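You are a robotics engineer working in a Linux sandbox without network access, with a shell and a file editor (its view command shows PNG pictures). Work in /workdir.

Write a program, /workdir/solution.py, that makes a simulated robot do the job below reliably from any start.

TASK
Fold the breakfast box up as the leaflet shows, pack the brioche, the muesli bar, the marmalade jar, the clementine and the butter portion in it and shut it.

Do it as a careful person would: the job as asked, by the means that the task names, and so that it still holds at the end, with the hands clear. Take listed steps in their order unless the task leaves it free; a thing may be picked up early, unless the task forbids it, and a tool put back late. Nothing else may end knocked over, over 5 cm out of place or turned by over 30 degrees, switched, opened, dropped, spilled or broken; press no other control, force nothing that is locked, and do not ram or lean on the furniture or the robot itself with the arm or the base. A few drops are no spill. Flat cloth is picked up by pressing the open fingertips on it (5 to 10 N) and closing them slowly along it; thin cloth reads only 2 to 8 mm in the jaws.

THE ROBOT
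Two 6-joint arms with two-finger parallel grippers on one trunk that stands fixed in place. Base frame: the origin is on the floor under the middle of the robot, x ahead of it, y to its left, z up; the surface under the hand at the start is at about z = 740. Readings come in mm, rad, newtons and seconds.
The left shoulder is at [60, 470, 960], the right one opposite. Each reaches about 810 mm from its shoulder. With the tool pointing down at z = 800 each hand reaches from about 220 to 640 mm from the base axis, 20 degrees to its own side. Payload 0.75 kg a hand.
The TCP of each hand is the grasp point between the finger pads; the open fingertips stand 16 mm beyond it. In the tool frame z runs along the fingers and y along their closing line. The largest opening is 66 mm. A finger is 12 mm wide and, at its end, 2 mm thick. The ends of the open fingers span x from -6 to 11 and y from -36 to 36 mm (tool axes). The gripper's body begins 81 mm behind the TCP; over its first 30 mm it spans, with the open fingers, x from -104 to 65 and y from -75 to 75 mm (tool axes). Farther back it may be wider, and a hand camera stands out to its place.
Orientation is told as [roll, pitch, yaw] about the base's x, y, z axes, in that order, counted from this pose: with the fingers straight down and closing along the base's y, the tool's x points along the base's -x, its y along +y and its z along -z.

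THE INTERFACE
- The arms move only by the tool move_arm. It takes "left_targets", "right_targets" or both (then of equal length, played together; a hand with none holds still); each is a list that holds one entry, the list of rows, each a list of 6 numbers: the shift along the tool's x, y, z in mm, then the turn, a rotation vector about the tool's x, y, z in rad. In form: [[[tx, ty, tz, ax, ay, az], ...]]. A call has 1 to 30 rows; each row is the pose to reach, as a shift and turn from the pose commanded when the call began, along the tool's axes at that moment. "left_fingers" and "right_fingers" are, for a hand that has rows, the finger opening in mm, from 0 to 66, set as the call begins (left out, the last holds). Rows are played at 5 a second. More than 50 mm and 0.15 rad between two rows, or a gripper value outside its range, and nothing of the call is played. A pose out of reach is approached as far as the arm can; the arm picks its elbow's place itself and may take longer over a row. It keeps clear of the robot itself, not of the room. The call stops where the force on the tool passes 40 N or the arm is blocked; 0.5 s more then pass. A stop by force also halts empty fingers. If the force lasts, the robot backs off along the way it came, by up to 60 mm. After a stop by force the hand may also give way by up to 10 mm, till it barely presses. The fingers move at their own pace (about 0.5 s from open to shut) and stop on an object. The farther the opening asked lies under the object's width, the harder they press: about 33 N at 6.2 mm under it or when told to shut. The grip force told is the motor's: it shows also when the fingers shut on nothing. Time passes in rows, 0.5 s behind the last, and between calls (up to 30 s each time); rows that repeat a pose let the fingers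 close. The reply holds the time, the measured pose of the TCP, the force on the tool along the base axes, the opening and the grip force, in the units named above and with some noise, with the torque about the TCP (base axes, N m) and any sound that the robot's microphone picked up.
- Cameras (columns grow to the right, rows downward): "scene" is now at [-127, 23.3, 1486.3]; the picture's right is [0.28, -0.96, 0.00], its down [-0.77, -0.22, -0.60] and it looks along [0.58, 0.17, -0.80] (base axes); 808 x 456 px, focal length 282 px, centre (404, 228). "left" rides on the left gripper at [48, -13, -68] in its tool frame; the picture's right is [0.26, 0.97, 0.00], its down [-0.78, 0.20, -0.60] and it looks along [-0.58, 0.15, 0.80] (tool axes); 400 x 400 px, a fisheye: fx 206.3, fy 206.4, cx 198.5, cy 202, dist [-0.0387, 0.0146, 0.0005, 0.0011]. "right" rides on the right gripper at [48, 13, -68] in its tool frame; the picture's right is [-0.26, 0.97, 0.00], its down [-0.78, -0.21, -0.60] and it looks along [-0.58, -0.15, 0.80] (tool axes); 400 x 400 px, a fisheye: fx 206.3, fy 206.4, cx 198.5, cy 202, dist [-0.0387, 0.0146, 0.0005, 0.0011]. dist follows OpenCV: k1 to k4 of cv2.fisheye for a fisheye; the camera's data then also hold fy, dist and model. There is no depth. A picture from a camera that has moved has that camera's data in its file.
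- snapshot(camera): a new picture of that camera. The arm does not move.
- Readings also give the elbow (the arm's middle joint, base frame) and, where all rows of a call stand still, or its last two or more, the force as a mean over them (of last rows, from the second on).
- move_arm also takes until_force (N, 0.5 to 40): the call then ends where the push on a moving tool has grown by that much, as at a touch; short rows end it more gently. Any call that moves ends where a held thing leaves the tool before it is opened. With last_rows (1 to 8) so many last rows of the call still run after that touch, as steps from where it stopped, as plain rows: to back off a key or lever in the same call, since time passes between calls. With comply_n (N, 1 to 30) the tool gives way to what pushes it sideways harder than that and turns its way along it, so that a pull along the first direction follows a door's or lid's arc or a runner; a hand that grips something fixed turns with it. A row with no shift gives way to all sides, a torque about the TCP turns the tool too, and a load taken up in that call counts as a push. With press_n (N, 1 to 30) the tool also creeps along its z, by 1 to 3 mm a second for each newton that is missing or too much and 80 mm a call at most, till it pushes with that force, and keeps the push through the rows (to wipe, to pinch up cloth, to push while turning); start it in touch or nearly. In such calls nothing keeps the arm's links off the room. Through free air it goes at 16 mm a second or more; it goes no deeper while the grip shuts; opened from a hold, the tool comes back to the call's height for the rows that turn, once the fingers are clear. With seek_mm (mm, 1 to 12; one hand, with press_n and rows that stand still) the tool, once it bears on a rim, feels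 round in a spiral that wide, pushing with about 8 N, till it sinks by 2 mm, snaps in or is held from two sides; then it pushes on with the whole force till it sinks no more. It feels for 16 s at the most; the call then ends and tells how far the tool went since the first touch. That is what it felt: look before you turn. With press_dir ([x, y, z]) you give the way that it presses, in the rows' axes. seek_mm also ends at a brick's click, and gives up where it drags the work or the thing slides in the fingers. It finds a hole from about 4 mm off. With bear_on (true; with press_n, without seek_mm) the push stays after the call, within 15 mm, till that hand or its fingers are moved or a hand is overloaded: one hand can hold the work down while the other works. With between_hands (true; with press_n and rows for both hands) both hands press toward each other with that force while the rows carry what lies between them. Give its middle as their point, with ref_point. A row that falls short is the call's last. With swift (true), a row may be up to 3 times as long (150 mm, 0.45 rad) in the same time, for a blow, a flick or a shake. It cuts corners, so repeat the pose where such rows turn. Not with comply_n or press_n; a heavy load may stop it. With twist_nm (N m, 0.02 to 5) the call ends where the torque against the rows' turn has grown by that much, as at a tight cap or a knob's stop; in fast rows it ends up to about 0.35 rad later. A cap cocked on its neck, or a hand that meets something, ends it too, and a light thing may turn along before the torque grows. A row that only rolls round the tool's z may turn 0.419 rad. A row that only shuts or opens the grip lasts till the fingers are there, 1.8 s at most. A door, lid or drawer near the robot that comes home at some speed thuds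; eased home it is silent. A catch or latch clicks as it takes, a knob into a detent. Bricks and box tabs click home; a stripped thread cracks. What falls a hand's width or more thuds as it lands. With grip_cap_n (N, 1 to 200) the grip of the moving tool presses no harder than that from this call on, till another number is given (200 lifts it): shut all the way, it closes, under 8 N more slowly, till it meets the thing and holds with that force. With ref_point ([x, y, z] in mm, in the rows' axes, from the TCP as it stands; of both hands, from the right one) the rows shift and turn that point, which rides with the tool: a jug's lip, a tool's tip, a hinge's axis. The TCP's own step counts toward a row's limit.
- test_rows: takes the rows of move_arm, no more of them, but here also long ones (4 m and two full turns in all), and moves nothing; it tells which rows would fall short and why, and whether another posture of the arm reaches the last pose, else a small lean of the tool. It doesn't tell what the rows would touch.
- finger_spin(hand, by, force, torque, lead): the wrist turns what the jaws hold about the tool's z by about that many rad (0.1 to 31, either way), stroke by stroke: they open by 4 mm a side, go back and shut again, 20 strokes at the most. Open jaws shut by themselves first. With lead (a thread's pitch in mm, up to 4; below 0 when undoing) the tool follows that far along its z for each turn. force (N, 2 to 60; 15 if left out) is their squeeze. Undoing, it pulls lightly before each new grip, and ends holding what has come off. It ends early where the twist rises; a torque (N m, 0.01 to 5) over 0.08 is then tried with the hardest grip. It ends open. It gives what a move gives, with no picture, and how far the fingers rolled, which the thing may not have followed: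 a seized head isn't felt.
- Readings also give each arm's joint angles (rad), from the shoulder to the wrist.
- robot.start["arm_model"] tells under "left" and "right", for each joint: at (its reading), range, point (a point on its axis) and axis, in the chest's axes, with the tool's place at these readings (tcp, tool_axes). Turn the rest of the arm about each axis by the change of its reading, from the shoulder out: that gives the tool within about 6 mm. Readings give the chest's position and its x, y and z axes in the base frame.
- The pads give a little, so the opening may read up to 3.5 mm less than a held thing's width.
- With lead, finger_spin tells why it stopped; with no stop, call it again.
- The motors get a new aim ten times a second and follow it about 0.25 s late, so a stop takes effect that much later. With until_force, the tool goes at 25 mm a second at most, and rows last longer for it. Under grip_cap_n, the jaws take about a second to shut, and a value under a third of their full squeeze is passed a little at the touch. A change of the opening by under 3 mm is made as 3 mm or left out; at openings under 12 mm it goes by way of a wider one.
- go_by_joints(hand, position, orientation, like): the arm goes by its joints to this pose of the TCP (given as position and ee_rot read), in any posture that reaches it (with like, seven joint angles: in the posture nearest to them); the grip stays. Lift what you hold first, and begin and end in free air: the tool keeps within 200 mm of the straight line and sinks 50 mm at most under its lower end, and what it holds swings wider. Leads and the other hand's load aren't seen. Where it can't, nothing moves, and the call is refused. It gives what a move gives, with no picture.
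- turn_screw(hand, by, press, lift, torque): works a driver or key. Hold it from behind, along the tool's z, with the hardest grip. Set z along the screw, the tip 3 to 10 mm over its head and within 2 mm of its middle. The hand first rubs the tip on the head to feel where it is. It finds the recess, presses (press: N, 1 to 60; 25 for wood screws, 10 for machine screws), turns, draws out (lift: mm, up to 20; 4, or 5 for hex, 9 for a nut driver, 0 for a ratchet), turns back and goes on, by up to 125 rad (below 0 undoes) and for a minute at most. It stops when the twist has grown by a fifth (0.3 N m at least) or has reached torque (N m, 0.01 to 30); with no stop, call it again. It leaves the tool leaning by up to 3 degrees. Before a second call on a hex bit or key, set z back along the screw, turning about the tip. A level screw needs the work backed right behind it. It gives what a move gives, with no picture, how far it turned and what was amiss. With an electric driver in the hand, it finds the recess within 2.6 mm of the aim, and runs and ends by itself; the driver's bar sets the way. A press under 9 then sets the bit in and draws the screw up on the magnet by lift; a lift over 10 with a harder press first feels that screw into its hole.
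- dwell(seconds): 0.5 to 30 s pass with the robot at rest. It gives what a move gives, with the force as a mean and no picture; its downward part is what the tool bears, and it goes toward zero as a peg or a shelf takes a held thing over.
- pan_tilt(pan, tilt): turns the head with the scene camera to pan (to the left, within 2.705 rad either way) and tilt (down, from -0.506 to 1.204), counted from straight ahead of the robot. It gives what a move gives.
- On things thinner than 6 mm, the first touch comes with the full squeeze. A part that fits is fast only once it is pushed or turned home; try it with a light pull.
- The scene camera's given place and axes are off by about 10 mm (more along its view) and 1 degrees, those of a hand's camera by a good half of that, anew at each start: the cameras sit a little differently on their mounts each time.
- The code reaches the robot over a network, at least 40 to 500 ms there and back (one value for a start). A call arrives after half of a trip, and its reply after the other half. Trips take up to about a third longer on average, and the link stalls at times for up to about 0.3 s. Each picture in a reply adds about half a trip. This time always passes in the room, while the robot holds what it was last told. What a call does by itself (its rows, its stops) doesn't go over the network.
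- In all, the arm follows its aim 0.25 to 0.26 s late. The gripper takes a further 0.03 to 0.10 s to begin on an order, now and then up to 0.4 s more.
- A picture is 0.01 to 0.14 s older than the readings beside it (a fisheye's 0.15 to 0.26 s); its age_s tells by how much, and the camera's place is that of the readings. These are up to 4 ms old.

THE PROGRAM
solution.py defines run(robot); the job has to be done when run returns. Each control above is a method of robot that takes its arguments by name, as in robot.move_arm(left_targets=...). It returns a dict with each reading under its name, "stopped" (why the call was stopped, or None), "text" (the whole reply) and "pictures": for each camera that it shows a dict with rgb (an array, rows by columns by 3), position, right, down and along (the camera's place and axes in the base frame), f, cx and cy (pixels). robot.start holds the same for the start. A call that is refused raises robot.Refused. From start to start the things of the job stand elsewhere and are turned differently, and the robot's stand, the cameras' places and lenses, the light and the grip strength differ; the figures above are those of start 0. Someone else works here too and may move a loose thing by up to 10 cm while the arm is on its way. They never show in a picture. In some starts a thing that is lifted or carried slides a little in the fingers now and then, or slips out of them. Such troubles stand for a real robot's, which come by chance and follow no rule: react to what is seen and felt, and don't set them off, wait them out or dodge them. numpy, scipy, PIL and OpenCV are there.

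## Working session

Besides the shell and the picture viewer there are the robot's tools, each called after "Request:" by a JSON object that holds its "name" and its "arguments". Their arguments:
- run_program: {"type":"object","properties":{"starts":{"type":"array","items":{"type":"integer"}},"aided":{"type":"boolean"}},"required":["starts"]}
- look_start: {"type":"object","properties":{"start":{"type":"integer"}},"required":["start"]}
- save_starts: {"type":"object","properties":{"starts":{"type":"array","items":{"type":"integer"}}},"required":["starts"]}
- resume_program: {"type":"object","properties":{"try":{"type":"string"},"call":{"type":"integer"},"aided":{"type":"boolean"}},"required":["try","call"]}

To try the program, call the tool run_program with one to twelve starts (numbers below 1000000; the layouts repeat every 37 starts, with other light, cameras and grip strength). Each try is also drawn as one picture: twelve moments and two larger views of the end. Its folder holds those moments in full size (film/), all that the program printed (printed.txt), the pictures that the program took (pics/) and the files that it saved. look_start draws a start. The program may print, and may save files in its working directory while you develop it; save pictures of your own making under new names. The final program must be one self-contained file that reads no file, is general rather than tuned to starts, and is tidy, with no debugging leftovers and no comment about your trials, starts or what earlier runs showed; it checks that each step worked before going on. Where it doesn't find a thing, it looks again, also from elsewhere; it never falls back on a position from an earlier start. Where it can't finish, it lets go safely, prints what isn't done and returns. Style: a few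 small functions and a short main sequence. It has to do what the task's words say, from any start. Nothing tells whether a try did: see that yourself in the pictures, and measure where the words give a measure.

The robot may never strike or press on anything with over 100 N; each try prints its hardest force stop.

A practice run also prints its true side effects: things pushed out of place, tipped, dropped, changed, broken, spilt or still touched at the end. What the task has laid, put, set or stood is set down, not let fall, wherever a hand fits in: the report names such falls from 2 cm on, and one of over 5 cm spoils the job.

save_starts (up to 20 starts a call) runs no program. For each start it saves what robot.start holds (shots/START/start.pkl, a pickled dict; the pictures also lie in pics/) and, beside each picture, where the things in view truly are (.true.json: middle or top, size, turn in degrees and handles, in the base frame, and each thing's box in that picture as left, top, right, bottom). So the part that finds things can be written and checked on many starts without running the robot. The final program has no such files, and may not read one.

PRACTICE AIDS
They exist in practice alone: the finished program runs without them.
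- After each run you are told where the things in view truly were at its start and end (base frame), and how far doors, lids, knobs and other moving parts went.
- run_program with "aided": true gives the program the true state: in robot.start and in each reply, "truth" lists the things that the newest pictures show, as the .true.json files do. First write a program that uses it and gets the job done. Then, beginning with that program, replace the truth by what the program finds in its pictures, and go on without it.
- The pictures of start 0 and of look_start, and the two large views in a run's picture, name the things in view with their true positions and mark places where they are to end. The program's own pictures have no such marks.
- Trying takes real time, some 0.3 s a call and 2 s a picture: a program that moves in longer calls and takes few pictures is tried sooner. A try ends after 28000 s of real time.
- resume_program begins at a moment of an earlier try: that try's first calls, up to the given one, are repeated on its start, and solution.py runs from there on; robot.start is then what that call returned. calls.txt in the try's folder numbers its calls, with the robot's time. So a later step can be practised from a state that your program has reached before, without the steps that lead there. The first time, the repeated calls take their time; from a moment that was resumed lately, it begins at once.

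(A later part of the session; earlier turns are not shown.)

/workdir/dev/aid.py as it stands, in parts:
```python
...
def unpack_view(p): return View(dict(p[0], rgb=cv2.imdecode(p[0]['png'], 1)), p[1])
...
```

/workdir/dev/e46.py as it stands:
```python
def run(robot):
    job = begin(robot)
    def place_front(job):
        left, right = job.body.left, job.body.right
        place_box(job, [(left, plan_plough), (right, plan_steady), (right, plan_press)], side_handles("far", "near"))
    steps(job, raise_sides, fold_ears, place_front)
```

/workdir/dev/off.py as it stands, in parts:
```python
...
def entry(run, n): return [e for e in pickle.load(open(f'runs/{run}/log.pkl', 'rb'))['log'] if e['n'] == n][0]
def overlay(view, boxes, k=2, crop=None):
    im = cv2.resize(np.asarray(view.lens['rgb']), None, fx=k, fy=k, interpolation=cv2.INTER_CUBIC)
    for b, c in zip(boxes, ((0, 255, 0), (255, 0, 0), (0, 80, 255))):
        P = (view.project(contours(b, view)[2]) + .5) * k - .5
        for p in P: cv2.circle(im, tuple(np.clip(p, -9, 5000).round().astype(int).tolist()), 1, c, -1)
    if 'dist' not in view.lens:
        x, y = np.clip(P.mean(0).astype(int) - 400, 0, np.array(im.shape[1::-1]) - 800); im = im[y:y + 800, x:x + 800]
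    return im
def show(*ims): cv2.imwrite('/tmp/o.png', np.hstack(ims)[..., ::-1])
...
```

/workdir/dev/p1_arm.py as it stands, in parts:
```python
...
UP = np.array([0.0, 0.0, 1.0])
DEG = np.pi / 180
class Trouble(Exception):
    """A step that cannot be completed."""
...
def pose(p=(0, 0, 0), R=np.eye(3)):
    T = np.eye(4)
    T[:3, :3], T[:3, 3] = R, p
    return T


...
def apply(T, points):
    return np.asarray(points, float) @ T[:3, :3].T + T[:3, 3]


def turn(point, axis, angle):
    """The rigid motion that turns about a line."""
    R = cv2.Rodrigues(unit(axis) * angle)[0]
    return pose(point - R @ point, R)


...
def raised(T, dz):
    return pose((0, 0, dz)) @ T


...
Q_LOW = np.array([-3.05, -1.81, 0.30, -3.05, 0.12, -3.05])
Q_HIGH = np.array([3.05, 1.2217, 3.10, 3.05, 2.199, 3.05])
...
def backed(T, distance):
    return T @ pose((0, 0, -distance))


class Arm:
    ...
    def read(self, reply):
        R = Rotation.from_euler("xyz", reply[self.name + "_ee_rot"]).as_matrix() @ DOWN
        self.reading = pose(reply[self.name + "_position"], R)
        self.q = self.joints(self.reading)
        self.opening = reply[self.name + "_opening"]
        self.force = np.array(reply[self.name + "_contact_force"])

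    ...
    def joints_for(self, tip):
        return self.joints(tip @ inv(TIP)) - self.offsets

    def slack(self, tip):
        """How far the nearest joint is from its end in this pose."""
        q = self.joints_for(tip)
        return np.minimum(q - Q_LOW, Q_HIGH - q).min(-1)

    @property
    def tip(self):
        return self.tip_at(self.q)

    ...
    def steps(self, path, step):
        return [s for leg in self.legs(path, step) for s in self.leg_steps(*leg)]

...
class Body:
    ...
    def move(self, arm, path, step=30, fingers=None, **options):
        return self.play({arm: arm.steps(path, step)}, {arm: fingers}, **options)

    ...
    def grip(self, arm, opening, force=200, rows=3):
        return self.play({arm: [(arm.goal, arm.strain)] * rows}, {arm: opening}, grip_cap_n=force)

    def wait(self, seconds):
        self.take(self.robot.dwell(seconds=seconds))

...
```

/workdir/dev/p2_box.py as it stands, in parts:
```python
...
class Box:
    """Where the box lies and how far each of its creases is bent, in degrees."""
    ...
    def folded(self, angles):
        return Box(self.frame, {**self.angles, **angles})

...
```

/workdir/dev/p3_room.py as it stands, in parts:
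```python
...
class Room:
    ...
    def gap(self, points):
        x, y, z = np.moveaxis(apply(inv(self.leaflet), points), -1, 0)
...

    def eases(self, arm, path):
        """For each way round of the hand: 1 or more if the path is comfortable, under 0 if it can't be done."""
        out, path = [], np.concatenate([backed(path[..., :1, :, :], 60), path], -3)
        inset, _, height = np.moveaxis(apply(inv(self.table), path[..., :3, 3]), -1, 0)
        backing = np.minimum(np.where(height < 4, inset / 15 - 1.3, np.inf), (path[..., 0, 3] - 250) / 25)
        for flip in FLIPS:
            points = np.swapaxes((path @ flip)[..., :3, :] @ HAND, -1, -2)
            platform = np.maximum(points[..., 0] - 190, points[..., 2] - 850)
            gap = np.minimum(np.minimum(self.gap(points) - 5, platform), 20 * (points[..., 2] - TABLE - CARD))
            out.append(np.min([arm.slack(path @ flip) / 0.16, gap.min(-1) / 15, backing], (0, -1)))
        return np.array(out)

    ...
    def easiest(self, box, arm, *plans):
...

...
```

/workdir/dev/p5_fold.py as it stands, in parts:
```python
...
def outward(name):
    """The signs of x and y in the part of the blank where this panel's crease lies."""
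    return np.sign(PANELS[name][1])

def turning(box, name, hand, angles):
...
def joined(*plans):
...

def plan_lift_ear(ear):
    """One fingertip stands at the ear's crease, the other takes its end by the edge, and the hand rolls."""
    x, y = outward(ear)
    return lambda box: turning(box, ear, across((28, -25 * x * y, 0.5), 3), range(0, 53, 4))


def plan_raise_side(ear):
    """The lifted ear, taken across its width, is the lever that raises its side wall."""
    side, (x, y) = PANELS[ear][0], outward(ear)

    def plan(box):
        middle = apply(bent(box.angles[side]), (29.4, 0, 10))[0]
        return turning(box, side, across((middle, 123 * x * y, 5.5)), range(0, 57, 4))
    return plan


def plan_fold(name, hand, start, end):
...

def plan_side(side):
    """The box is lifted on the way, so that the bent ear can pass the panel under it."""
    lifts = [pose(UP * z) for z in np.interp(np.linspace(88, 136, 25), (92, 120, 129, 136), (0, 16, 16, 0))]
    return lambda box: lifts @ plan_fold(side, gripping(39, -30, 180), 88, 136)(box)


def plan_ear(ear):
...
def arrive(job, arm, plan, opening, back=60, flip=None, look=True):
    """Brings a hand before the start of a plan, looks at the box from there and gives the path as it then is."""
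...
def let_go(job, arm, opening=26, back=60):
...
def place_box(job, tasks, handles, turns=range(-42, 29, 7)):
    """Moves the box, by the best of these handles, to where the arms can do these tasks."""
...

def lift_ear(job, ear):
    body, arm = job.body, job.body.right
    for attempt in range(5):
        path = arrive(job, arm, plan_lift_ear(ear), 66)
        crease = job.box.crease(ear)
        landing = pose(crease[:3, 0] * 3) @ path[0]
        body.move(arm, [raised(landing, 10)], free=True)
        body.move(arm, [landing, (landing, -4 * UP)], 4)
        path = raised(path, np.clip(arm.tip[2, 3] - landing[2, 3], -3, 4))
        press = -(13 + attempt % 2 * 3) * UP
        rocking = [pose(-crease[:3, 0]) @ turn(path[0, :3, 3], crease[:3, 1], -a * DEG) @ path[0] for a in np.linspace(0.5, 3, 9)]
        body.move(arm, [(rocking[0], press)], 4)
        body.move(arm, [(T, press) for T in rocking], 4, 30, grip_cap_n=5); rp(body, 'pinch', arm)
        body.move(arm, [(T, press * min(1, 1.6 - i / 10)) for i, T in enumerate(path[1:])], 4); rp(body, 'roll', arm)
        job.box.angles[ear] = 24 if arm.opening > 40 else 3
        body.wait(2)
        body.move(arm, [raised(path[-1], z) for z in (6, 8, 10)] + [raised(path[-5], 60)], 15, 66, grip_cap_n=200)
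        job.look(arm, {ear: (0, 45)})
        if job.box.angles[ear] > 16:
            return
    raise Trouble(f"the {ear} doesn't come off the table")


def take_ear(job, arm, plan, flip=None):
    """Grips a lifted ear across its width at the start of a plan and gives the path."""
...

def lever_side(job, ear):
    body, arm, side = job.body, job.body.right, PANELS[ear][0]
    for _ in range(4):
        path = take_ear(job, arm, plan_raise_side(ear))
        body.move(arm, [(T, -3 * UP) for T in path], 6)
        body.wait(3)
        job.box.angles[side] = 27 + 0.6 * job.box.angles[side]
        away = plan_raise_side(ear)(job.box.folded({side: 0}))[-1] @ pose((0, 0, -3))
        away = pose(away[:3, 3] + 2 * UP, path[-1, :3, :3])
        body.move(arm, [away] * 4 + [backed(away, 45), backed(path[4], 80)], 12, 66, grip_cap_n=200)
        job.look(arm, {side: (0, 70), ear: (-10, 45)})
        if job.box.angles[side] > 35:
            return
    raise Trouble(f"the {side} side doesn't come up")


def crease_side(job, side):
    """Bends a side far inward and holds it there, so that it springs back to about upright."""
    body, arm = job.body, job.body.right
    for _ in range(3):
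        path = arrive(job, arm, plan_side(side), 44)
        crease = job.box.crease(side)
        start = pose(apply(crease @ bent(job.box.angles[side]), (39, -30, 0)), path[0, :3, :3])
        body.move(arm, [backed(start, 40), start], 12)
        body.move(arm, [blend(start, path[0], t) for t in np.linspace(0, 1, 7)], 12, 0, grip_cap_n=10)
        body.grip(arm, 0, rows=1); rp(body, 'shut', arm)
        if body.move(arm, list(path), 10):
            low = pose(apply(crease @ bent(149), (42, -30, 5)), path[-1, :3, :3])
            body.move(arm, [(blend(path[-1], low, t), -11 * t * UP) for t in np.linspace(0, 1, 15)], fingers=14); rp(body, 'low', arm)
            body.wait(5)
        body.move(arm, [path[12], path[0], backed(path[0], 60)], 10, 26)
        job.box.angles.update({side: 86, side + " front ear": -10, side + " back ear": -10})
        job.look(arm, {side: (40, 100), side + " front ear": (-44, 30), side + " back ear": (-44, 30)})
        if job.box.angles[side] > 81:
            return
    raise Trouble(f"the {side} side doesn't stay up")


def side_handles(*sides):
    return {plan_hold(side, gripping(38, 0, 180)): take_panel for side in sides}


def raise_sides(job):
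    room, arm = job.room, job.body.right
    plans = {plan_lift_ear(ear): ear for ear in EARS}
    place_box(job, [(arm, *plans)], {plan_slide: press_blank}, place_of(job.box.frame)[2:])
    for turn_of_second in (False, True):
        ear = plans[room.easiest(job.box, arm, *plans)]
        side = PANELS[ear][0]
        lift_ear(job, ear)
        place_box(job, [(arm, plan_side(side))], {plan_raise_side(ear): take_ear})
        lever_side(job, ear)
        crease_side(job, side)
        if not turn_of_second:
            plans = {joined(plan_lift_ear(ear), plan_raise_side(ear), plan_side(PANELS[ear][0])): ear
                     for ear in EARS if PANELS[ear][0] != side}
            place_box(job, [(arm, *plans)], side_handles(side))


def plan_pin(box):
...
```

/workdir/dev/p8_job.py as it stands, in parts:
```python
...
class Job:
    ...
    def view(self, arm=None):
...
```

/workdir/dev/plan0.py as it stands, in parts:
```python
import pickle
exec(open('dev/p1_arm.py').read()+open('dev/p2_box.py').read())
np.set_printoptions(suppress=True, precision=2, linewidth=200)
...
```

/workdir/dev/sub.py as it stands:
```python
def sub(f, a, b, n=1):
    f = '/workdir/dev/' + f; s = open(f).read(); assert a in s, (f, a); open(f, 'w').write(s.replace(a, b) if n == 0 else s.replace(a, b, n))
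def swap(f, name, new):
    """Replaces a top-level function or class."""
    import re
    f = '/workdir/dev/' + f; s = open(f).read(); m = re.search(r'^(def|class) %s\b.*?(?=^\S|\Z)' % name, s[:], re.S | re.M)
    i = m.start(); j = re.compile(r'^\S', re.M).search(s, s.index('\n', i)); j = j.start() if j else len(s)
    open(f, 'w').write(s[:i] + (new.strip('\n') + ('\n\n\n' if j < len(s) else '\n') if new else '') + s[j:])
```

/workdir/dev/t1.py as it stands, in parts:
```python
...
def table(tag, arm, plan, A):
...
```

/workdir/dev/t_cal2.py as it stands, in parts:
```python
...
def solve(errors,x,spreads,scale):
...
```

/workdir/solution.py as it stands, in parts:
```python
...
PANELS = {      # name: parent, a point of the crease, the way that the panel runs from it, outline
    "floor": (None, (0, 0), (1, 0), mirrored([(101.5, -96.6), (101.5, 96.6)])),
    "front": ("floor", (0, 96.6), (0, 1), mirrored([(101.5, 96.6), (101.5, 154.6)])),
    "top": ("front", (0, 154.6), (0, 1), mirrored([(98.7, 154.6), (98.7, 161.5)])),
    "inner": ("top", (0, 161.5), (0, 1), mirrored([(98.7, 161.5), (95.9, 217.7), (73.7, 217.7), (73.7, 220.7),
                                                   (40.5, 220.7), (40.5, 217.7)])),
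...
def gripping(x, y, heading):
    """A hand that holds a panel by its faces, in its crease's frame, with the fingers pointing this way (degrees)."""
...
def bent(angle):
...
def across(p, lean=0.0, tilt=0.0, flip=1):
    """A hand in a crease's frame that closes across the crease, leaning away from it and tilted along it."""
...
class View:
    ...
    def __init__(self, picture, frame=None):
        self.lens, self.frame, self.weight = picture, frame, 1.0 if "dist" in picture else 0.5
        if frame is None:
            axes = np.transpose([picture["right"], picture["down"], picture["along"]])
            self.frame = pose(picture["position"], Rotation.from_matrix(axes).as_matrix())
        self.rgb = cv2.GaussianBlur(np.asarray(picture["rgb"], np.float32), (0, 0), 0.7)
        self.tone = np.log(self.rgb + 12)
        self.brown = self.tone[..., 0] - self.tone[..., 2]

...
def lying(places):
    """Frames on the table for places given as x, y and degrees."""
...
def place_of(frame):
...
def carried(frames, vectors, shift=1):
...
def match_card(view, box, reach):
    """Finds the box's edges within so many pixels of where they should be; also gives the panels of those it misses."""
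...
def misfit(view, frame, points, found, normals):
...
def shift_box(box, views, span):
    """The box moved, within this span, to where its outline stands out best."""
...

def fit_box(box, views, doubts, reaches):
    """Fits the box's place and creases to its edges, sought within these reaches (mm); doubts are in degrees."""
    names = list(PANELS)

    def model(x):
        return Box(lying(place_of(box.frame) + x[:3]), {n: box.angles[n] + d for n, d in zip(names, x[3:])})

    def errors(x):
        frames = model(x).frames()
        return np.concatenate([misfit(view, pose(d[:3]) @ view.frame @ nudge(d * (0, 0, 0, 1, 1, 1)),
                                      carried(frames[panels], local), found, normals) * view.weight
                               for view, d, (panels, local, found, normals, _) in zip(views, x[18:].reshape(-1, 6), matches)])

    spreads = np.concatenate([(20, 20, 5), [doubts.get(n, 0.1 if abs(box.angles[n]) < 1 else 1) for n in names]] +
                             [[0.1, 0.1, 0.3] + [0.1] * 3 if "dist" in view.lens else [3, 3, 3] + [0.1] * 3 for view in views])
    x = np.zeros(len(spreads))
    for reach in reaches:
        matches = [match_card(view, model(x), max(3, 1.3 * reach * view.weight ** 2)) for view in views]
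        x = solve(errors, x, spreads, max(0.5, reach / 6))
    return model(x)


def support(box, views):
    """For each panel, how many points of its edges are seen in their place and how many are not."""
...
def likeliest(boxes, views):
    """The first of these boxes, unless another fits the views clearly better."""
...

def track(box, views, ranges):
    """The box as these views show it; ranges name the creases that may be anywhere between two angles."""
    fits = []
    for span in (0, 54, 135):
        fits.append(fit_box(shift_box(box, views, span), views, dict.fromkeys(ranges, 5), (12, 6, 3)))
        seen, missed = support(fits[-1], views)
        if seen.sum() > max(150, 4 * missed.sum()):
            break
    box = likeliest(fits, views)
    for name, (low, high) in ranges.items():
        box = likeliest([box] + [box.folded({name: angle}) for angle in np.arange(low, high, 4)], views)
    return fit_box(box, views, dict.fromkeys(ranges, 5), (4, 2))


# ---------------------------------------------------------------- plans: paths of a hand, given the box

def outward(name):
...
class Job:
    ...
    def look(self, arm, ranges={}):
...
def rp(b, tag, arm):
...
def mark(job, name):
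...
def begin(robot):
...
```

```bash
cd /workdir && cat > /tmp/t.py <<'E'
ims=[]
for r,n in (('095_start26',92),('095_start3',104)):
    e=entry(r,n); v=[unpack_view(p) for p in e['views']]; bs=[Box(*e['true']),Box(*e['got'])]
    ims.append(np.hstack([overlay(v[0],bs),overlay(v[1],bs,3)]))
show(np.vstack(ims))
E
python dev/off.py /tmp/t.py
```

```text
(no output)
```

View /tmp/o.png

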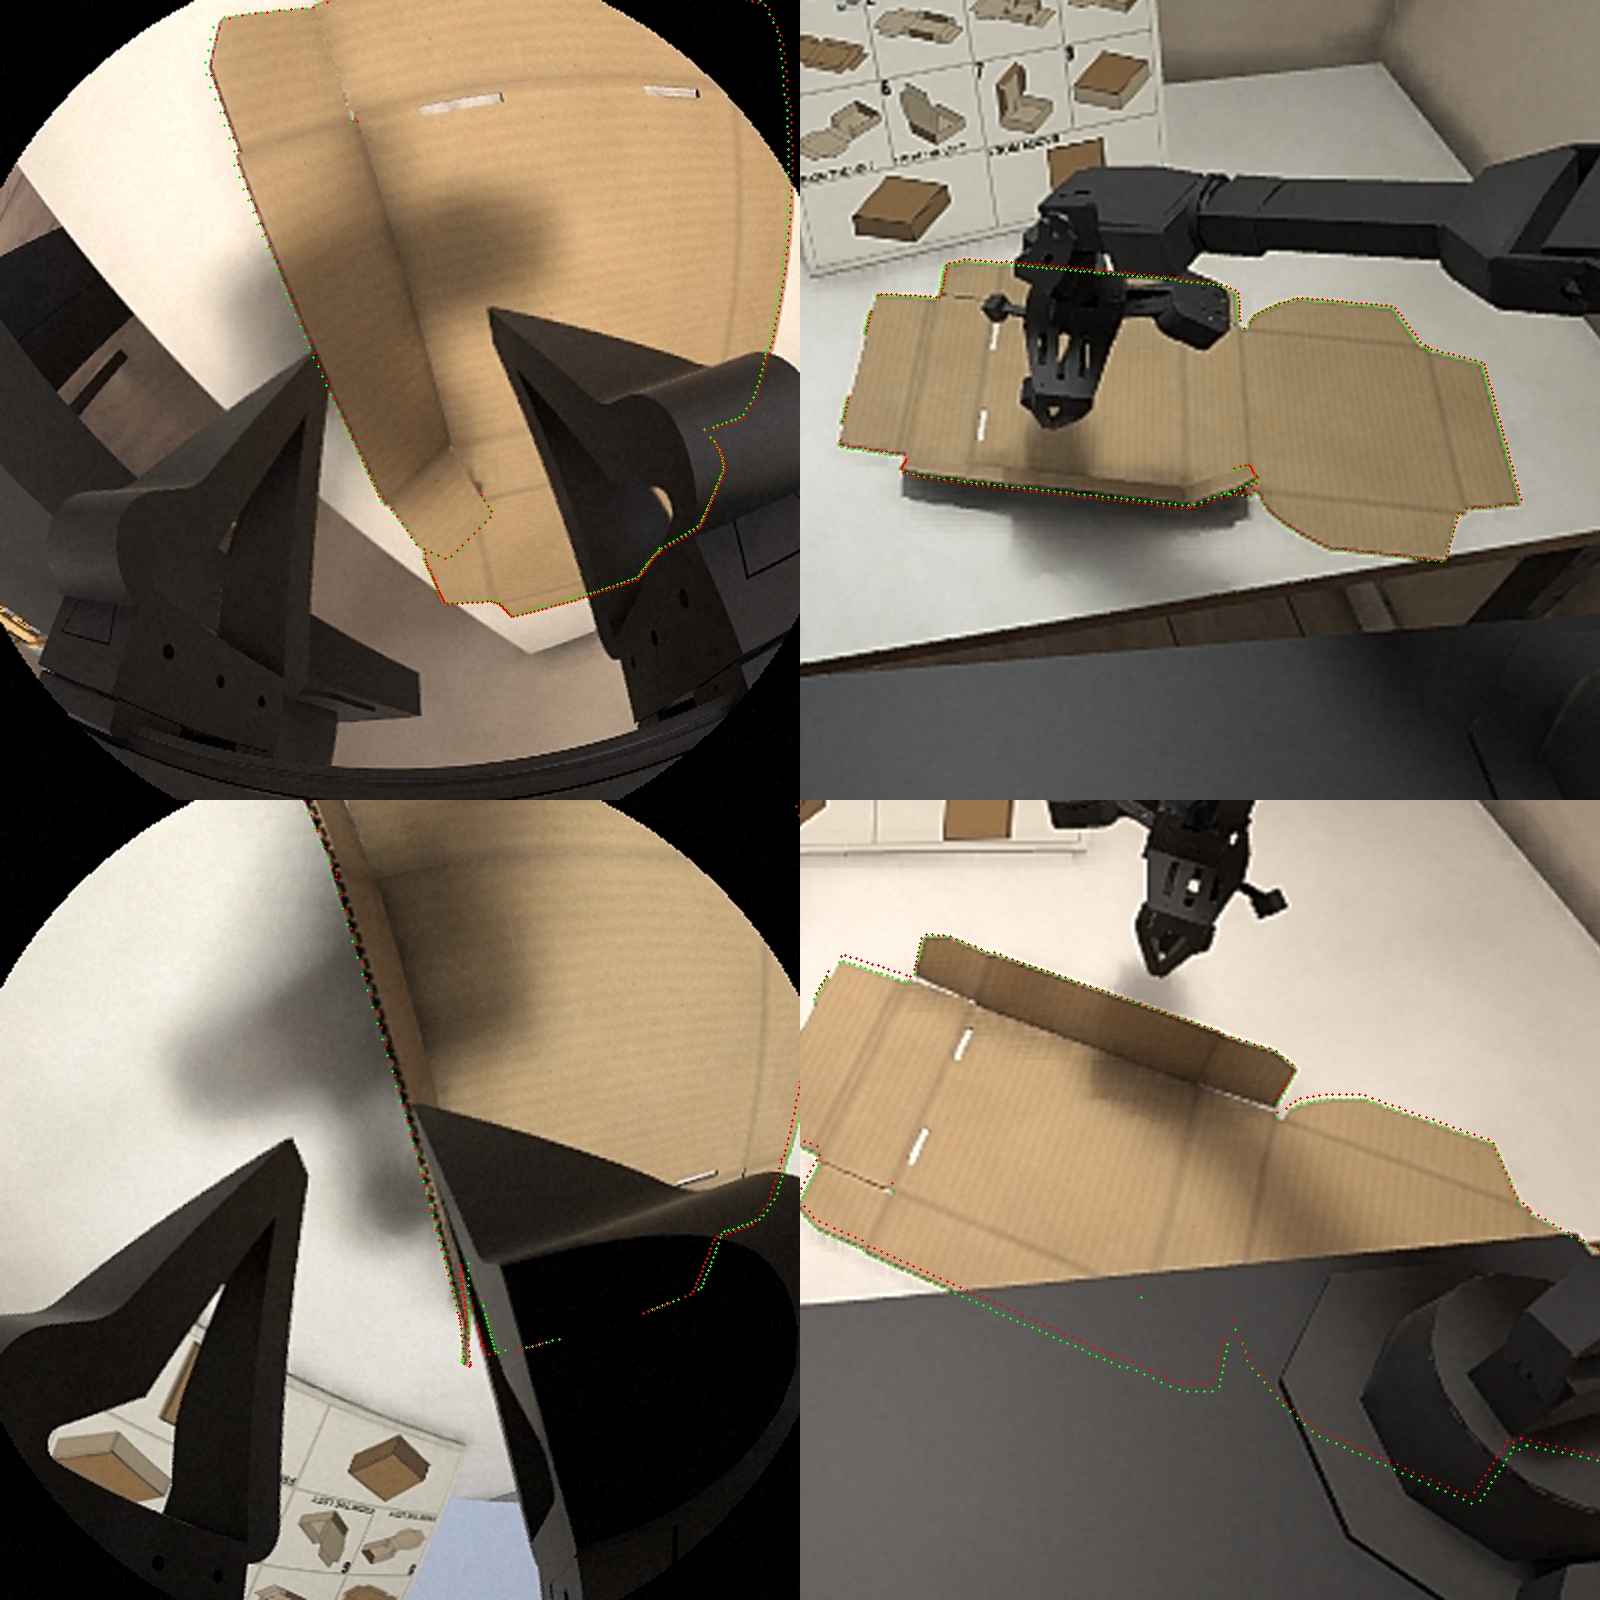

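```bash
cd /workdir && export OMP_NUM_THREADS=1; cat > /tmp/s.py <<'E'
import sys; sys.path.insert(0, '/workdir/dev')
from sub import *
sub('p4_see.py', "else [3, 3, 3] + [0.1] * 3", "else [1, 1, 1] + [0.1] * 3")
sub('p4_see.py', "dict.fromkeys(ranges, 5)", "dict.fromkeys(ranges, 10)", 0)
sub('p4_see.py', "(4, 2))", "(6, 3, 2))")
E
(RANGED=1 RUNS="091_* 095_*" python dev/off.py dev/t_track.py > /tmp/a.txt &) ; sleep 3; python /tmp/s.py; ./mk dev/e46.py; RANGED=1 RUNS="091_* 095_*" python dev/off.py dev/t_track.py > /tmp/b.txt; tail -1 /tmp/a.txt; wc -l /tmp/a.txt; cat /tmp/b.txt
```

```text
90 [  1.2   1.    0.1 399.7  29.8   0.1] [-8.6 -8.5 -0.4 95.5  0.   0. ] [ 13.    3.5   0.3 574.6 188.    1. ] 101s
10 /tmp/a.txt
091_start26 76 [ 2.9 -0.5 -0.2] {'near': (20, 27)} 322 19
091_start29 260 [-0.3 -0.6 -0. ] {'far front ear': (78, 87)} 572 4
091_start7 235 [ 0.2 -1.4 -0.1] {'far front ear': (105, 86)} 548 27
095_start26 115 [-9.   3.9  0. ] {'near back ear': (3, 9), 'near': (87, 78)} 406 59
095_start36 102 [-0.1  0.8 -0.1] {'far front ear': (-8, 0)} 211 14
095_start36 131 [ 4.1 -3.1 -0.3] {'far': (91, 87)} 246 25
095_start36 183 [ 2.6 -0.3 -0.4] {'near back ear': (43, 26)} 212 130
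90 [  1.    0.8   0.1 401.2  28.7   0.1] [ -9.   -3.1  -0.4 211.3   0.    0. ] [  4.1   3.9   0.3 573.7 165.    2. ] 102s
```

```bash
cd /workdir && cat > /tmp/t.py <<'E'
ims=[]
for r,n in (('095_start26',115),('091_start7',235)):
    e=entry(r,n); v=[unpack_view(p) for p in e['views']]; bs=[Box(*e['true']),track(Box(*e['pred']),v,*e['args'])]
    print([np.sum(support(b,[w]),1) for b in bs for w in v], place_of(e['pred'][0])-place_of(e['true'][0]))
    ims.append(np.hstack([overlay(v[0],bs),overlay(v[1],bs,3)]))
show(cv2.resize(np.vstack(ims),None,fx=.8,fy=.8,interpolation=cv2.INTER_AREA))
E
python dev/off.py /tmp/t.py
```

```text
[array([95.6, 14. ]), array([364.9,   2. ]), array([181.5,  23. ]), array([225.2,  36. ])] [-3.5  2.8 -0.7]
[array([113.4,  16. ]), array([397.,  13.]), array([116.7,  12. ]), array([432.1,  15. ])] [-0.5 -1.9 -0.1]
```

View /tmp/o.png

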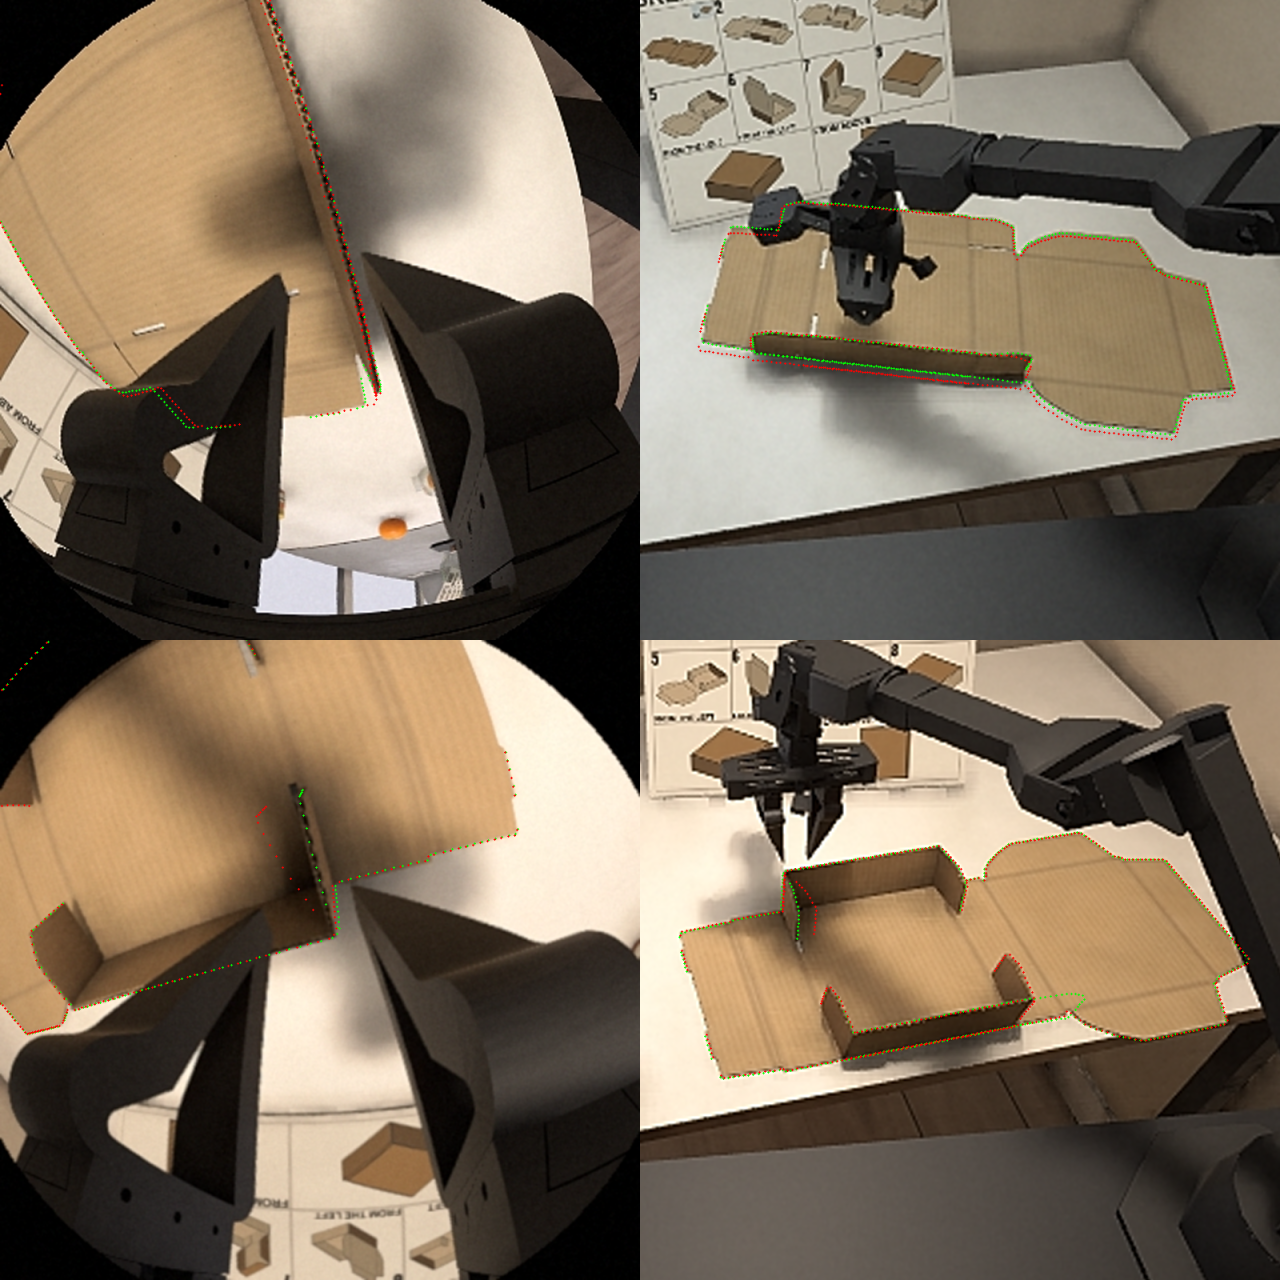

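```bash
cd /workdir && export OMP_NUM_THREADS=1; cat > /tmp/s.py <<'E'
import sys; sys.path.insert(0, '/workdir/dev')
from sub import *
f='p4_see.py'
swap(f, 'fit_box', '''
def fit_box(box, views, doubts, reaches):
    """Fits the box's place and its doubtful creases (degrees) to its edges, sought within these reaches (mm)."""
    def model(x):
        return Box(lying(place_of(box.frame) + x[:3]), box.angles).folded({n: box.angles[n] + d for n, d in zip(doubts, x[6:])})

    def errors(x):
        frames = model(x).frames()
        return np.concatenate([misfit(view, pose(x[3:6] * view.distant) @ view.frame, carried(frames[panels], local), found, normals)
                               / (1 + view.distant) for view, (panels, local, found, normals, _) in zip(views, matches)])

    x = np.zeros(6 + len(doubts))
    for reach in reaches:
        matches = [match_card(view, model(x), max(3, reach * (0.35 if view.distant else 1.3))) for view in views]
        x = solve(errors, x, np.array([20, 20, 5, 1, 1, 1, *doubts.values()], float), max(0.5, reach / 6))
    return model(x)
''')
swap(f, 'track', '''
def track(box, views, ranges):
    """The box as a hand's and the head's views show it; ranges name creases that may be anywhere between two angles."""
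    fits = []
    for span in (0, 54, 135):
        fits.append(fit_box(shift_box(box, views[1:], span), views[1:], {}, (12, 6, 3)))
        seen, missed = support(fits[-1], views[1:])
        if seen.sum() > max(150, 6 * missed.sum()):
            break
    box, doubts = likeliest(fits, views), {name: 1 for name in ("far", "near", "back") if box.angles[name] > 10}
    for name, (low, high) in ranges.items():
        box = likeliest([box] + [box.folded({name: angle}) for angle in np.arange(low, high, 4)], views)
        if low <= box.angles[name] <= high:
            doubts[name] = 10
    return fit_box(box, views, doubts, (6, 3, 2))
''')
sub(f, '''self.lens, self.frame, self.weight = picture, frame, 1.0 if "dist" in picture else 0.5''', '''self.lens, self.frame, self.distant = picture, frame, "dist" not in picture''')
E
python /tmp/s.py; ./mk dev/e46.py; (RUNS="091_*" python dev/off.py dev/t_track.py > /tmp/a.txt &) ; RUNS="095_*" python dev/off.py dev/t_track.py > /tmp/b.txt; sleep 15; cat /tmp/a.txt /tmp/b.txt
```

```text
091_start26 76 [ 2.9 -0.4 -0.2] {'near': (21, 27)} 321 20
091_start26 92 [ 4.1  0.8 -0.4] {} 329 6
091_start26 100 [ 4.6  0.2 -0.5] {} 340 7
091_start29 260 [-0.5 -0.3 -0. ] {'far front ear': (76, 87)} 576 1
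091_start7 235 [ 0.1 -1.3 -0.1] {'far front ear': (105, 86)} 547 27
154 [  0.7   0.9   0.1 434.7  35.8   0. ] [ -1.6  -3.   -0.5 257.3   0.    0. ] [  4.6   3.9   0.4 661.6 164.    1. ] 61s
095_start12 221 [-4.3  3.1 -0.2] {} 458 5
095_start26 119 [-4.1  0.9 -0.1] {} 473 17
095_start26 247 [ 4.5 -0.7  0.1] {} 357 20
095_start36 102 [-1.   1.4 -0.1] {'far': (59, 55), 'far back ear': (1, 25)} 181 32
095_start36 117 [ 0.3  0.1 -0.1] {'far': (55, 44), 'far back ear': (-2, 25)} 165 76
133 [  1.2   1.    0.1 400.9  24.8   0. ] [ -4.3  -3.8  -0.5 165.7   0.    0. ] [  4.5   3.1   0.3 648.1 133.    2. ] 63s
```

```bash
cd /workdir && cat > /tmp/s.py <<'E'
import sys; sys.path.insert(0, '/workdir/dev')
from sub import *
f='p5_fold.py'
swap(f, 'plan_raise_side', '''
def plan_lever(ear):
    """The lifted ear, taken across its width, is the lever that gets its side off the table."""
    x, y = outward(ear)
    return lambda box: turning(box, PANELS[ear][0], across((29.4, 123 * x * y, 5.5)), range(0, 57, 4))


def plan_roll_side(side):
    """One fingertip stands in the crease, the other finger lies against the side's edge, and the hand rolls."""
    return lambda box: turning(box, side, across((29 * np.cos(box.angles[side] * DEG) - 1, 0, 2.5)), range(0, 51, 5))
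''')
swap(f, 'plan_side', '''
def plan_side(side):
    """The box is lifted on the way, so that a bent ear can pass the panel under it."""
    lifts = [pose(UP * z) for z in np.interp(np.linspace(88, 136, 25), (92, 120, 129, 136), (0, 10, 10, 0))]
    return lambda box: lifts @ plan_fold(side, gripping(30, 0, 180), 88, 136)(box)
''')
sub(f, 'plan_raise_side', 'plan_lever', 0)
swap(f, 'lift_ear', '''
def lift_ear(job, ear):
    body, arm, press = job.body, job.body.right, -13 * UP
    for _ in range(6):
        path = arrive(job, arm, plan_lift_ear(ear), 66)
        crease = job.box.crease(ear)
        landing = pose(crease[:3, 0] * 3) @ path[0]
        body.move(arm, [raised(landing, 10)], free=True)
        body.move(arm, [landing, (landing, -4 * UP)], 4)
        path = raised(path, np.clip(arm.tip[2, 3] - landing[2, 3], -3, 4))
        rocking = [pose(-crease[:3, 0]) @ turn(path[0, :3, 3], crease[:3, 1], -a * DEG) @ path[0] for a in np.linspace(0.5, 3, 9)]
        body.move(arm, [(rocking[0], press)], 4)
        body.move(arm, [(T, press) for T in rocking], 4, 30, grip_cap_n=5); rp(body, 'pinch', arm)
        smooth = body.move(arm, [(raised(T, i / 6), press * min(1, 1.6 - i / 10)) for i, T in enumerate(path[1:])], 4); rp(body, 'roll', arm)
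        job.box.angles[ear] = 24 if arm.opening > 40 else 3
        body.wait(2)
        body.move(arm, [raised(arm.aim, z) for z in (4, 6, 8)] + [raised(path[-5], 60)], 15, 66, grip_cap_n=200)
        job.look(arm, {ear: (0, 45)})
        if job.box.angles[ear] > 16:
            return
        press = press - UP * (2 if smooth else -3)
    raise Trouble(f"the {ear} doesn't come off the table")
''')
swap(f, 'lever_side', '''
def lever_side(job, ear):
    body, arm, side = job.body, job.body.right, PANELS[ear][0]
    for _ in range(4):
        if job.box.angles[ear] <= 16:
            lift_ear(job, ear)
        place_box(job, [(arm, plan_roll_side(side)), (arm, plan_side(side))], {plan_lever(ear): take_ear})
        path = take_ear(job, arm, plan_lever(ear))
        body.move(arm, [(T, -3 * UP) for T in path], 6)
        body.wait(3)
        job.box.angles[side] = 27
        away = raised(backed(path[-1], 3), 2)
        body.move(arm, [away] * 4 + [backed(away, 45), backed(path[4], 80)], 12, 66, grip_cap_n=200)
        job.look(arm, {side: (0, 45), ear: (-10, 45)})
        if job.box.angles[side] > 14:
            return
    raise Trouble(f"the {side} side doesn't come off the table")


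def flatten_ear(job, ear):
    """Pushes the lever back in line with its side, where it won't jam."""
    body, arm, (x, y) = job.body, job.body.right, outward(ear)
    R = (job.box.crease(PANELS[ear][0]) @ across((0, 0, 0), -15))[:3, :3]
    path = arrive(job, arm, lambda box: np.array([pose(apply(box.crease(ear) @ bent(a), (45, 5 * x * y, 1.5)), R)
                                                  for a in (45, 20, -8)]), 0, 20, look=False)
    body.move(arm, list(path), 6); rp(body, 'poke', arm)
    body.wait(2)
    body.move(arm, [path[0], backed(path[0], 40)])
    job.box.angles[ear] = 6


def roll_side(job, side):
    body, arm = job.body, job.body.right
    for _ in range(6):
        angle, span = job.box.angles[side], 58 * np.cos(job.box.angles[side] * DEG)
        if angle > 46:
            return
        path = arrive(job, arm, plan_roll_side(side), min(66, span + 16), 75)
        body.move(arm, [backed(path[0], 15), (path[0], -3 * UP)], 8)
        body.grip(arm, span - 5, 12)
        body.move(arm, [(T, -6 * UP) for T in path], 5); rp(body, 'rolled', arm)
        body.wait(3)
        job.box.angles[side] = rest = 0.62 * (angle + 41)
        body.move(arm, list(path[max(1, round((rest - angle) / 5)):][::-1]), 8)
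        let_go(job, arm, min(66, span + 16), 75)
        job.look(arm, {side: (10, 70)})
    raise Trouble(f"the {side} side doesn't come up")
''')
sub(f, '''        path = arrive(job, arm, plan_side(side), 44)
''', '''        roll_side(job, side)
        path = arrive(job, arm, plan_side(side), 52)
''')
sub(f, "(39, -30, 0)), path[0, :3, :3])", "(32, 0, 0)), path[0, :3, :3])")
sub(f, "(42, -30, 5)", "(40, 0, 5)")
swap(f, 'raise_sides', '''
def raise_sides(job):
    room, arm = job.room, job.body.right
    plans = {plan_lift_ear(ear): ear for ear in EARS}
    place_box(job, [(arm, *plans)], {plan_slide: press_blank}, place_of(job.box.frame)[2:])
    for turn_of_second in (False, True):
        ear = plans[room.easiest(job.box, arm, *plans)]
        side = PANELS[ear][0]
        lever_side(job, ear); mark(job, 'flatten ' + side)
        flatten_ear(job, ear)
        crease_side(job, side)
        if not turn_of_second:
            other = "far" if side == "near" else "near"
            plans = {joined(plan_lift_ear(ear), plan_lever(ear), plan_roll_side(other), plan_side(other)): ear
                     for ear in EARS if other in ear}
            place_box(job, [(arm, *plans)], side_handles(side))
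''')
sub('p3_room.py', '''            out.append(np.min([arm.slack(path @ flip) / 0.16, gap.min(-1) / 15, backing], (0, -1)))
''', '''            q = arm.joints_for(path @ flip)
            slack, jump = np.minimum(q - Q_LOW, Q_HIGH - q).min(-1), np.abs(np.diff(q, axis=-2)).max((-1, -2)) > 4
            out.append(np.min([slack / 0.16, gap.min(-1) / 15, backing], (0, -1)) - 3 * jump)
''')
sub('p1_arm.py', '''    def slack(self, tip):
        """How far the nearest joint is from its end in this pose."""
        q = self.joints_for(tip)
        return np.minimum(q - Q_LOW, Q_HIGH - q).min(-1)

''', '')
E
python /tmp/s.py; grep -n slack dev/p*.py; cat > dev/e50.py <<'E'
def run(robot):
    steps(begin(robot), raise_sides)
E
./mk dev/e50.py; python - <<'E'
exec(open('/workdir/solution.py').read())
b=Box(np.eye(4))
for ear in EARS: x,y=outward(ear); print(ear, apply(b.crease(ear),(45,5*x*y,1.5)), apply(b.crease(ear),(28,-25*x*y,1.5)))
E
```

```text
dev/p3_room.py:32:            slack, jump = np.minimum(q - Q_LOW, Q_HIGH - q).min(-1), np.abs(np.diff(q, axis=-2)).max((-1, -2)) > 4
dev/p3_room.py:33:            out.append(np.min([slack / 0.16, gap.min(-1) / 15, backing], (0, -1)) - 3 * jump)
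dev/plan0.py:7:    sl=min(arm.slack(T) for T in path); P=np.concatenate([apply(T,HULL) for T in path])
far back ear [  96.5 -138.2    3. ] [ 126.5 -121.2    3. ]
near front ear [-96.5 138.2   3. ] [-126.5  121.2    3. ]
near back ear [ -96.5 -138.2    3. ] [-126.5 -121.2    3. ]
far front ear [ 96.5 138.2   3. ] [126.5 121.2   3. ]
```

```bash
cd /workdir && sed -i 's/(45, 5 \* x \* y, 1.5)/(45, -22 * x * y, 1.5)/' dev/p5_fold.py && ./mk dev/e50.py && python -c "exec(open('solution.py').read())"
```

```text
(no output)
```

Request:
{"name": "run_program", "arguments": {"starts": [7,36], "aided": true}}

```text
start 7: the program ran to its end; ended at 333 s after 151 calls; force stops 0; side effects: none; picture: runs/096_start7/film.png
truly, at the start (base frame, mm): breakfast box middle [435.0, -220.0, 741.0], turned -166.0 degrees; brioche middle [386.0, 236.0, 757.0], turned -118.0 degrees; breakfast box inside top [435.0, -221.0, 743.0], turned -166.0 degrees; muesli bar middle [514.0, 193.0, 749.0], turned 66.0 degrees; marmalade jar middle [598.0, 91.0, 760.0], turned 16.0 degrees; clementine middle [305.0, 34.0, 759.0], turned -4.0 degrees; butter portion middle [303.0, 155.0, 748.0], turned -69.0 degrees; breakfast box front wall middle [404.0, -98.0, 741.0], turned to -0.0 degrees (shut 90.0, open 0.0); breakfast box wall top middle [396.0, -66.0, 741.0], turned to -0.0 degrees (shut 90.0, open 0.0); breakfast box right front ear middle [278.0, -132.0, 741.0], turned to -0.0 degrees (shut 90.0, open 0.0); breakfast box right side middle [308.0, -251.0, 741.0], turned to 0.0 degrees (shut 90.0, open 0.0); breakfast box inner wall middle [388.0, -35.0, 741.0], turned to -0.0 degrees (shut 90.0, open 0.0); breakfast box left front ear middle [531.0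, -69.0, 741.0], turned to -0.0 degrees (shut 90.0, open 0.0); breakfast box left side middle [561.0, -188.0, 741.0], turned to 0.0 degrees (shut 90.0, open 0.0); breakfast box back wall middle [465.0, -342.0, 741.0], turned to -0.0 degrees (shut 90.0, open 0.0); breakfast box right back ear middle [338.0, -370.0, 741.0], turned to 0.0 degrees (shut 90.0, open 0.0)
truly, at the end (base frame, mm): breakfast box middle [511.0, -188.0, 742.0], turned -169.0 degrees; brioche middle [386.0, 236.0, 757.0], turned -118.0 degrees; breakfast box inside top [511.0, -190.0, 743.0], turned -169.0 degrees; muesli bar middle [514.0, 193.0, 749.0], turned 66.0 degrees; marmalade jar middle [598.0, 91.0, 760.0], turned 16.0 degrees; clementine middle [305.0, 34.0, 759.0], turned -4.0 degrees; butter portion middle [303.0, 155.0, 748.0], turned -69.0 degrees; breakfast box right side middle [404.0, -209.0, 770.0], turned to 74.4 degrees (shut 90.0, open 0.0); breakfast box right back ear middle [431.0, -328.0, 771.0], turned to 8.6 degrees (shut 90.0, open 0.0); breakfast box right front ear middle [380.0, -89.0, 769.0], turned to -1.0 degrees (shut 90.0, open 0.0); breakfast box back wall middle [535.0, -312.0, 742.0], turned to -0.0 degrees (shut 90.0, open 0.0); breakfast box front wall middle [487.0, -65.0, 742.0], turned to 0.1 degrees (shut 90.0, open 0.0); breakfast box wall top middle [481.0, -33.0, 742.0], turned to 0.1 degrees (shut 90.0, open 0.0); breakfast box right lid wing middle [441.0, -457.0, 742.0], turned to 0.4 degrees (shut 90.0, open 0.0); breakfast box inner wall middle [475.0, -2.0, 742.0], turned to -0.1 degrees (shut 90.0, open 0.0); breakfast box left side middle [639.0, -163.0, 742.0], turned to 0.8 degrees (shut 90.0, open 0.0)
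truly, parts that move: breakfast box front wall turns from 90 (shut) to 0 (open) degrees: -0 at the start, -0 to 0.6 on the way, 0.1 at the end; breakfast box wall top turns from 90 (shut) to 0 (open) degrees: -0 at the start, -0.4 to 0.1 on the way, 0.1 at the end; breakfast box right front ear turns from 90 (shut) to 0 (open) degrees: -0 at the start, -1 to 0.1 on the way, -1 at the end; breakfast box right side turns from 90 (shut) to 0 (open) degrees: 0 at the start, 0 to 134.2 on the way, 74.4 at the end; breakfast box inner wall turns from 90 (shut) to 0 (open) degrees: -0 at the start, -0.4 to -0 on the way, -0.1 at the end; breakfast box left front ear turns from 90 (shut) to 0 (open) degrees: -0 at the start, -0 to -0 on the way, -0 at the end; breakfast box left side turns from 90 (shut) to 0 (open) degrees: 0 at the start, 0 to 1 on the way, 0.8 at the end; breakfast box back wall turns from 90 (shut) to 0 (open) degrees: -0 at the start, -0.6 to 0.4 on the way, -0 at the end

start 36: the program ran to its end; ended at 502 s after 221 calls; force stops 0; side effects: none; picture: runs/096_start36/film.png
truly, at the start (base frame, mm): breakfast box middle [425.0, -339.0, 741.0], turned 177.0 degrees; brioche middle [343.0, -73.0, 757.0], turned 143.0 degrees; breakfast box inside top [425.0, -340.0, 743.0], turned 177.0 degrees; muesli bar middle [612.0, -90.0, 749.0], turned -174.0 degrees; marmalade jar middle [545.0, 87.0, 760.0], turned 75.0 degrees; clementine middle [475.0, -1.0, 759.0], turned -134.0 degrees; butter portion middle [685.0, -175.0, 748.0], turned 64.0 degrees; paddle wheel middle [411.0, 570.0, 760.0], turned -93.0 degrees; cereal chute middle [510.0, 564.0, 782.0], turned -93.0 degrees; crumb pan middle [365.0, 788.0, 749.0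], turned -93.0 degrees; name card middle [432.0, 398.0, 766.0], turned -93.0 degrees; cereal hopper middle [619.0, 538.0, 789.0], turned -93.0 degrees; name card middle [480.0, 396.0, 766.0], turned -93.0 degrees; card holder middle [456.0, 397.0, 748.0], turned -93.0 degrees; breakfast box front wall middle [432.0, -213.0, 741.0], turned to -0.0 degrees (shut 90.0, open 0.0); breakfast box right side middle [295.0, -332.0, 741.0], turned to 0.0 degrees (shut 90.0, open 0.0)
truly, at the end (base frame, mm): breakfast box middle [515.0, -333.0, 742.0], turned 167.0 degrees; brioche middle [345.0, -71.0, 757.0], turned 148.0 degrees; breakfast box inside top [514.0, -335.0, 743.0], turned 167.0 degrees; muesli bar middle [612.0, -90.0, 749.0], turned -174.0 degrees; marmalade jar middle [545.0, 87.0, 760.0], turned 75.0 degrees; clementine middle [475.0, -1.0, 759.0], turned -134.0 degrees; butter portion middle [685.0, -175.0, 748.0], turned 64.0 degrees; breakfast box right side middle [413.0, -309.0, 771.0], turned to 84.4 degrees (shut 90.0, open 0.0); breakfast box right back ear middle [384.0, -428.0, 770.0], turned to -2.9 degrees (shut 90.0, open 0.0); breakfast box right front ear middle [437.0, -189.0, 770.0], turned to -10.2 degrees (shut 90.0, open 0.0); breakfast box back wall middle [486.0, -456.0, 742.0], turned to -0.0 degrees (shut 90.0, open 0.0); breakfast box front wall middle [544.0, -211.0, 742.0], turned to 0.0 degrees (shut 90.0, open 0.0); breakfast box wall top middle [552.0, -179.0, 742.0], turned to -0.0 degrees (shut 90.0, open 0.0); breakfast box left side middle [617.0, -358.0, 771.0], turned to 84.0 degrees (shut 90.0, open 0.0); breakfast box inner wall middle [559.0, -148.0, 742.0], turned to 0.0 degrees (shut 90.0, open 0.0); breakfast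 box right lid wing middle [340.0, -549.0, 742.0], turned to 0.3 degrees (shut 90.0, open 0.0)
truly, parts that move: breakfast box front wall turns from 90 (shut) to 0 (open) degrees: -0 at the start, -0 to 0.4 on the way, 0 at the end; breakfast box right side turns from 90 (shut) to 0 (open) degrees: 0 at the start, -0.1 to 147.1 on the way, 84.4 at the end; breakfast box back wall turns from 90 (shut) to 0 (open) degrees: -0 at the start, -0.8 to 0.3 on the way, -0 at the end; breakfast box left back ear turns from 90 (shut) to 0 (open) degrees: 0 at the start, -24.3 to 50.9 on the way, -2.8 at the end; breakfast box right back ear turns from 90 (shut) to 0 (open) degrees: 0 at the start, -26.9 to 52.6 on the way, -2.9 at the end; breakfast box left side turns from 90 (shut) to 0 (open) degrees: 0 at the start, -0.3 to 146.2 on the way, 84 at the end; breakfast box lid turns from 90 (shut) to 0 (open) degrees: 0 at the start, 0 to 0.2 on the way, -0 at the end; breakfast box left lid wing turns from 90 (shut) to 0 (open) degrees: 0 at the start, 0 to 0.1 on the way, 0.1 at the end
```

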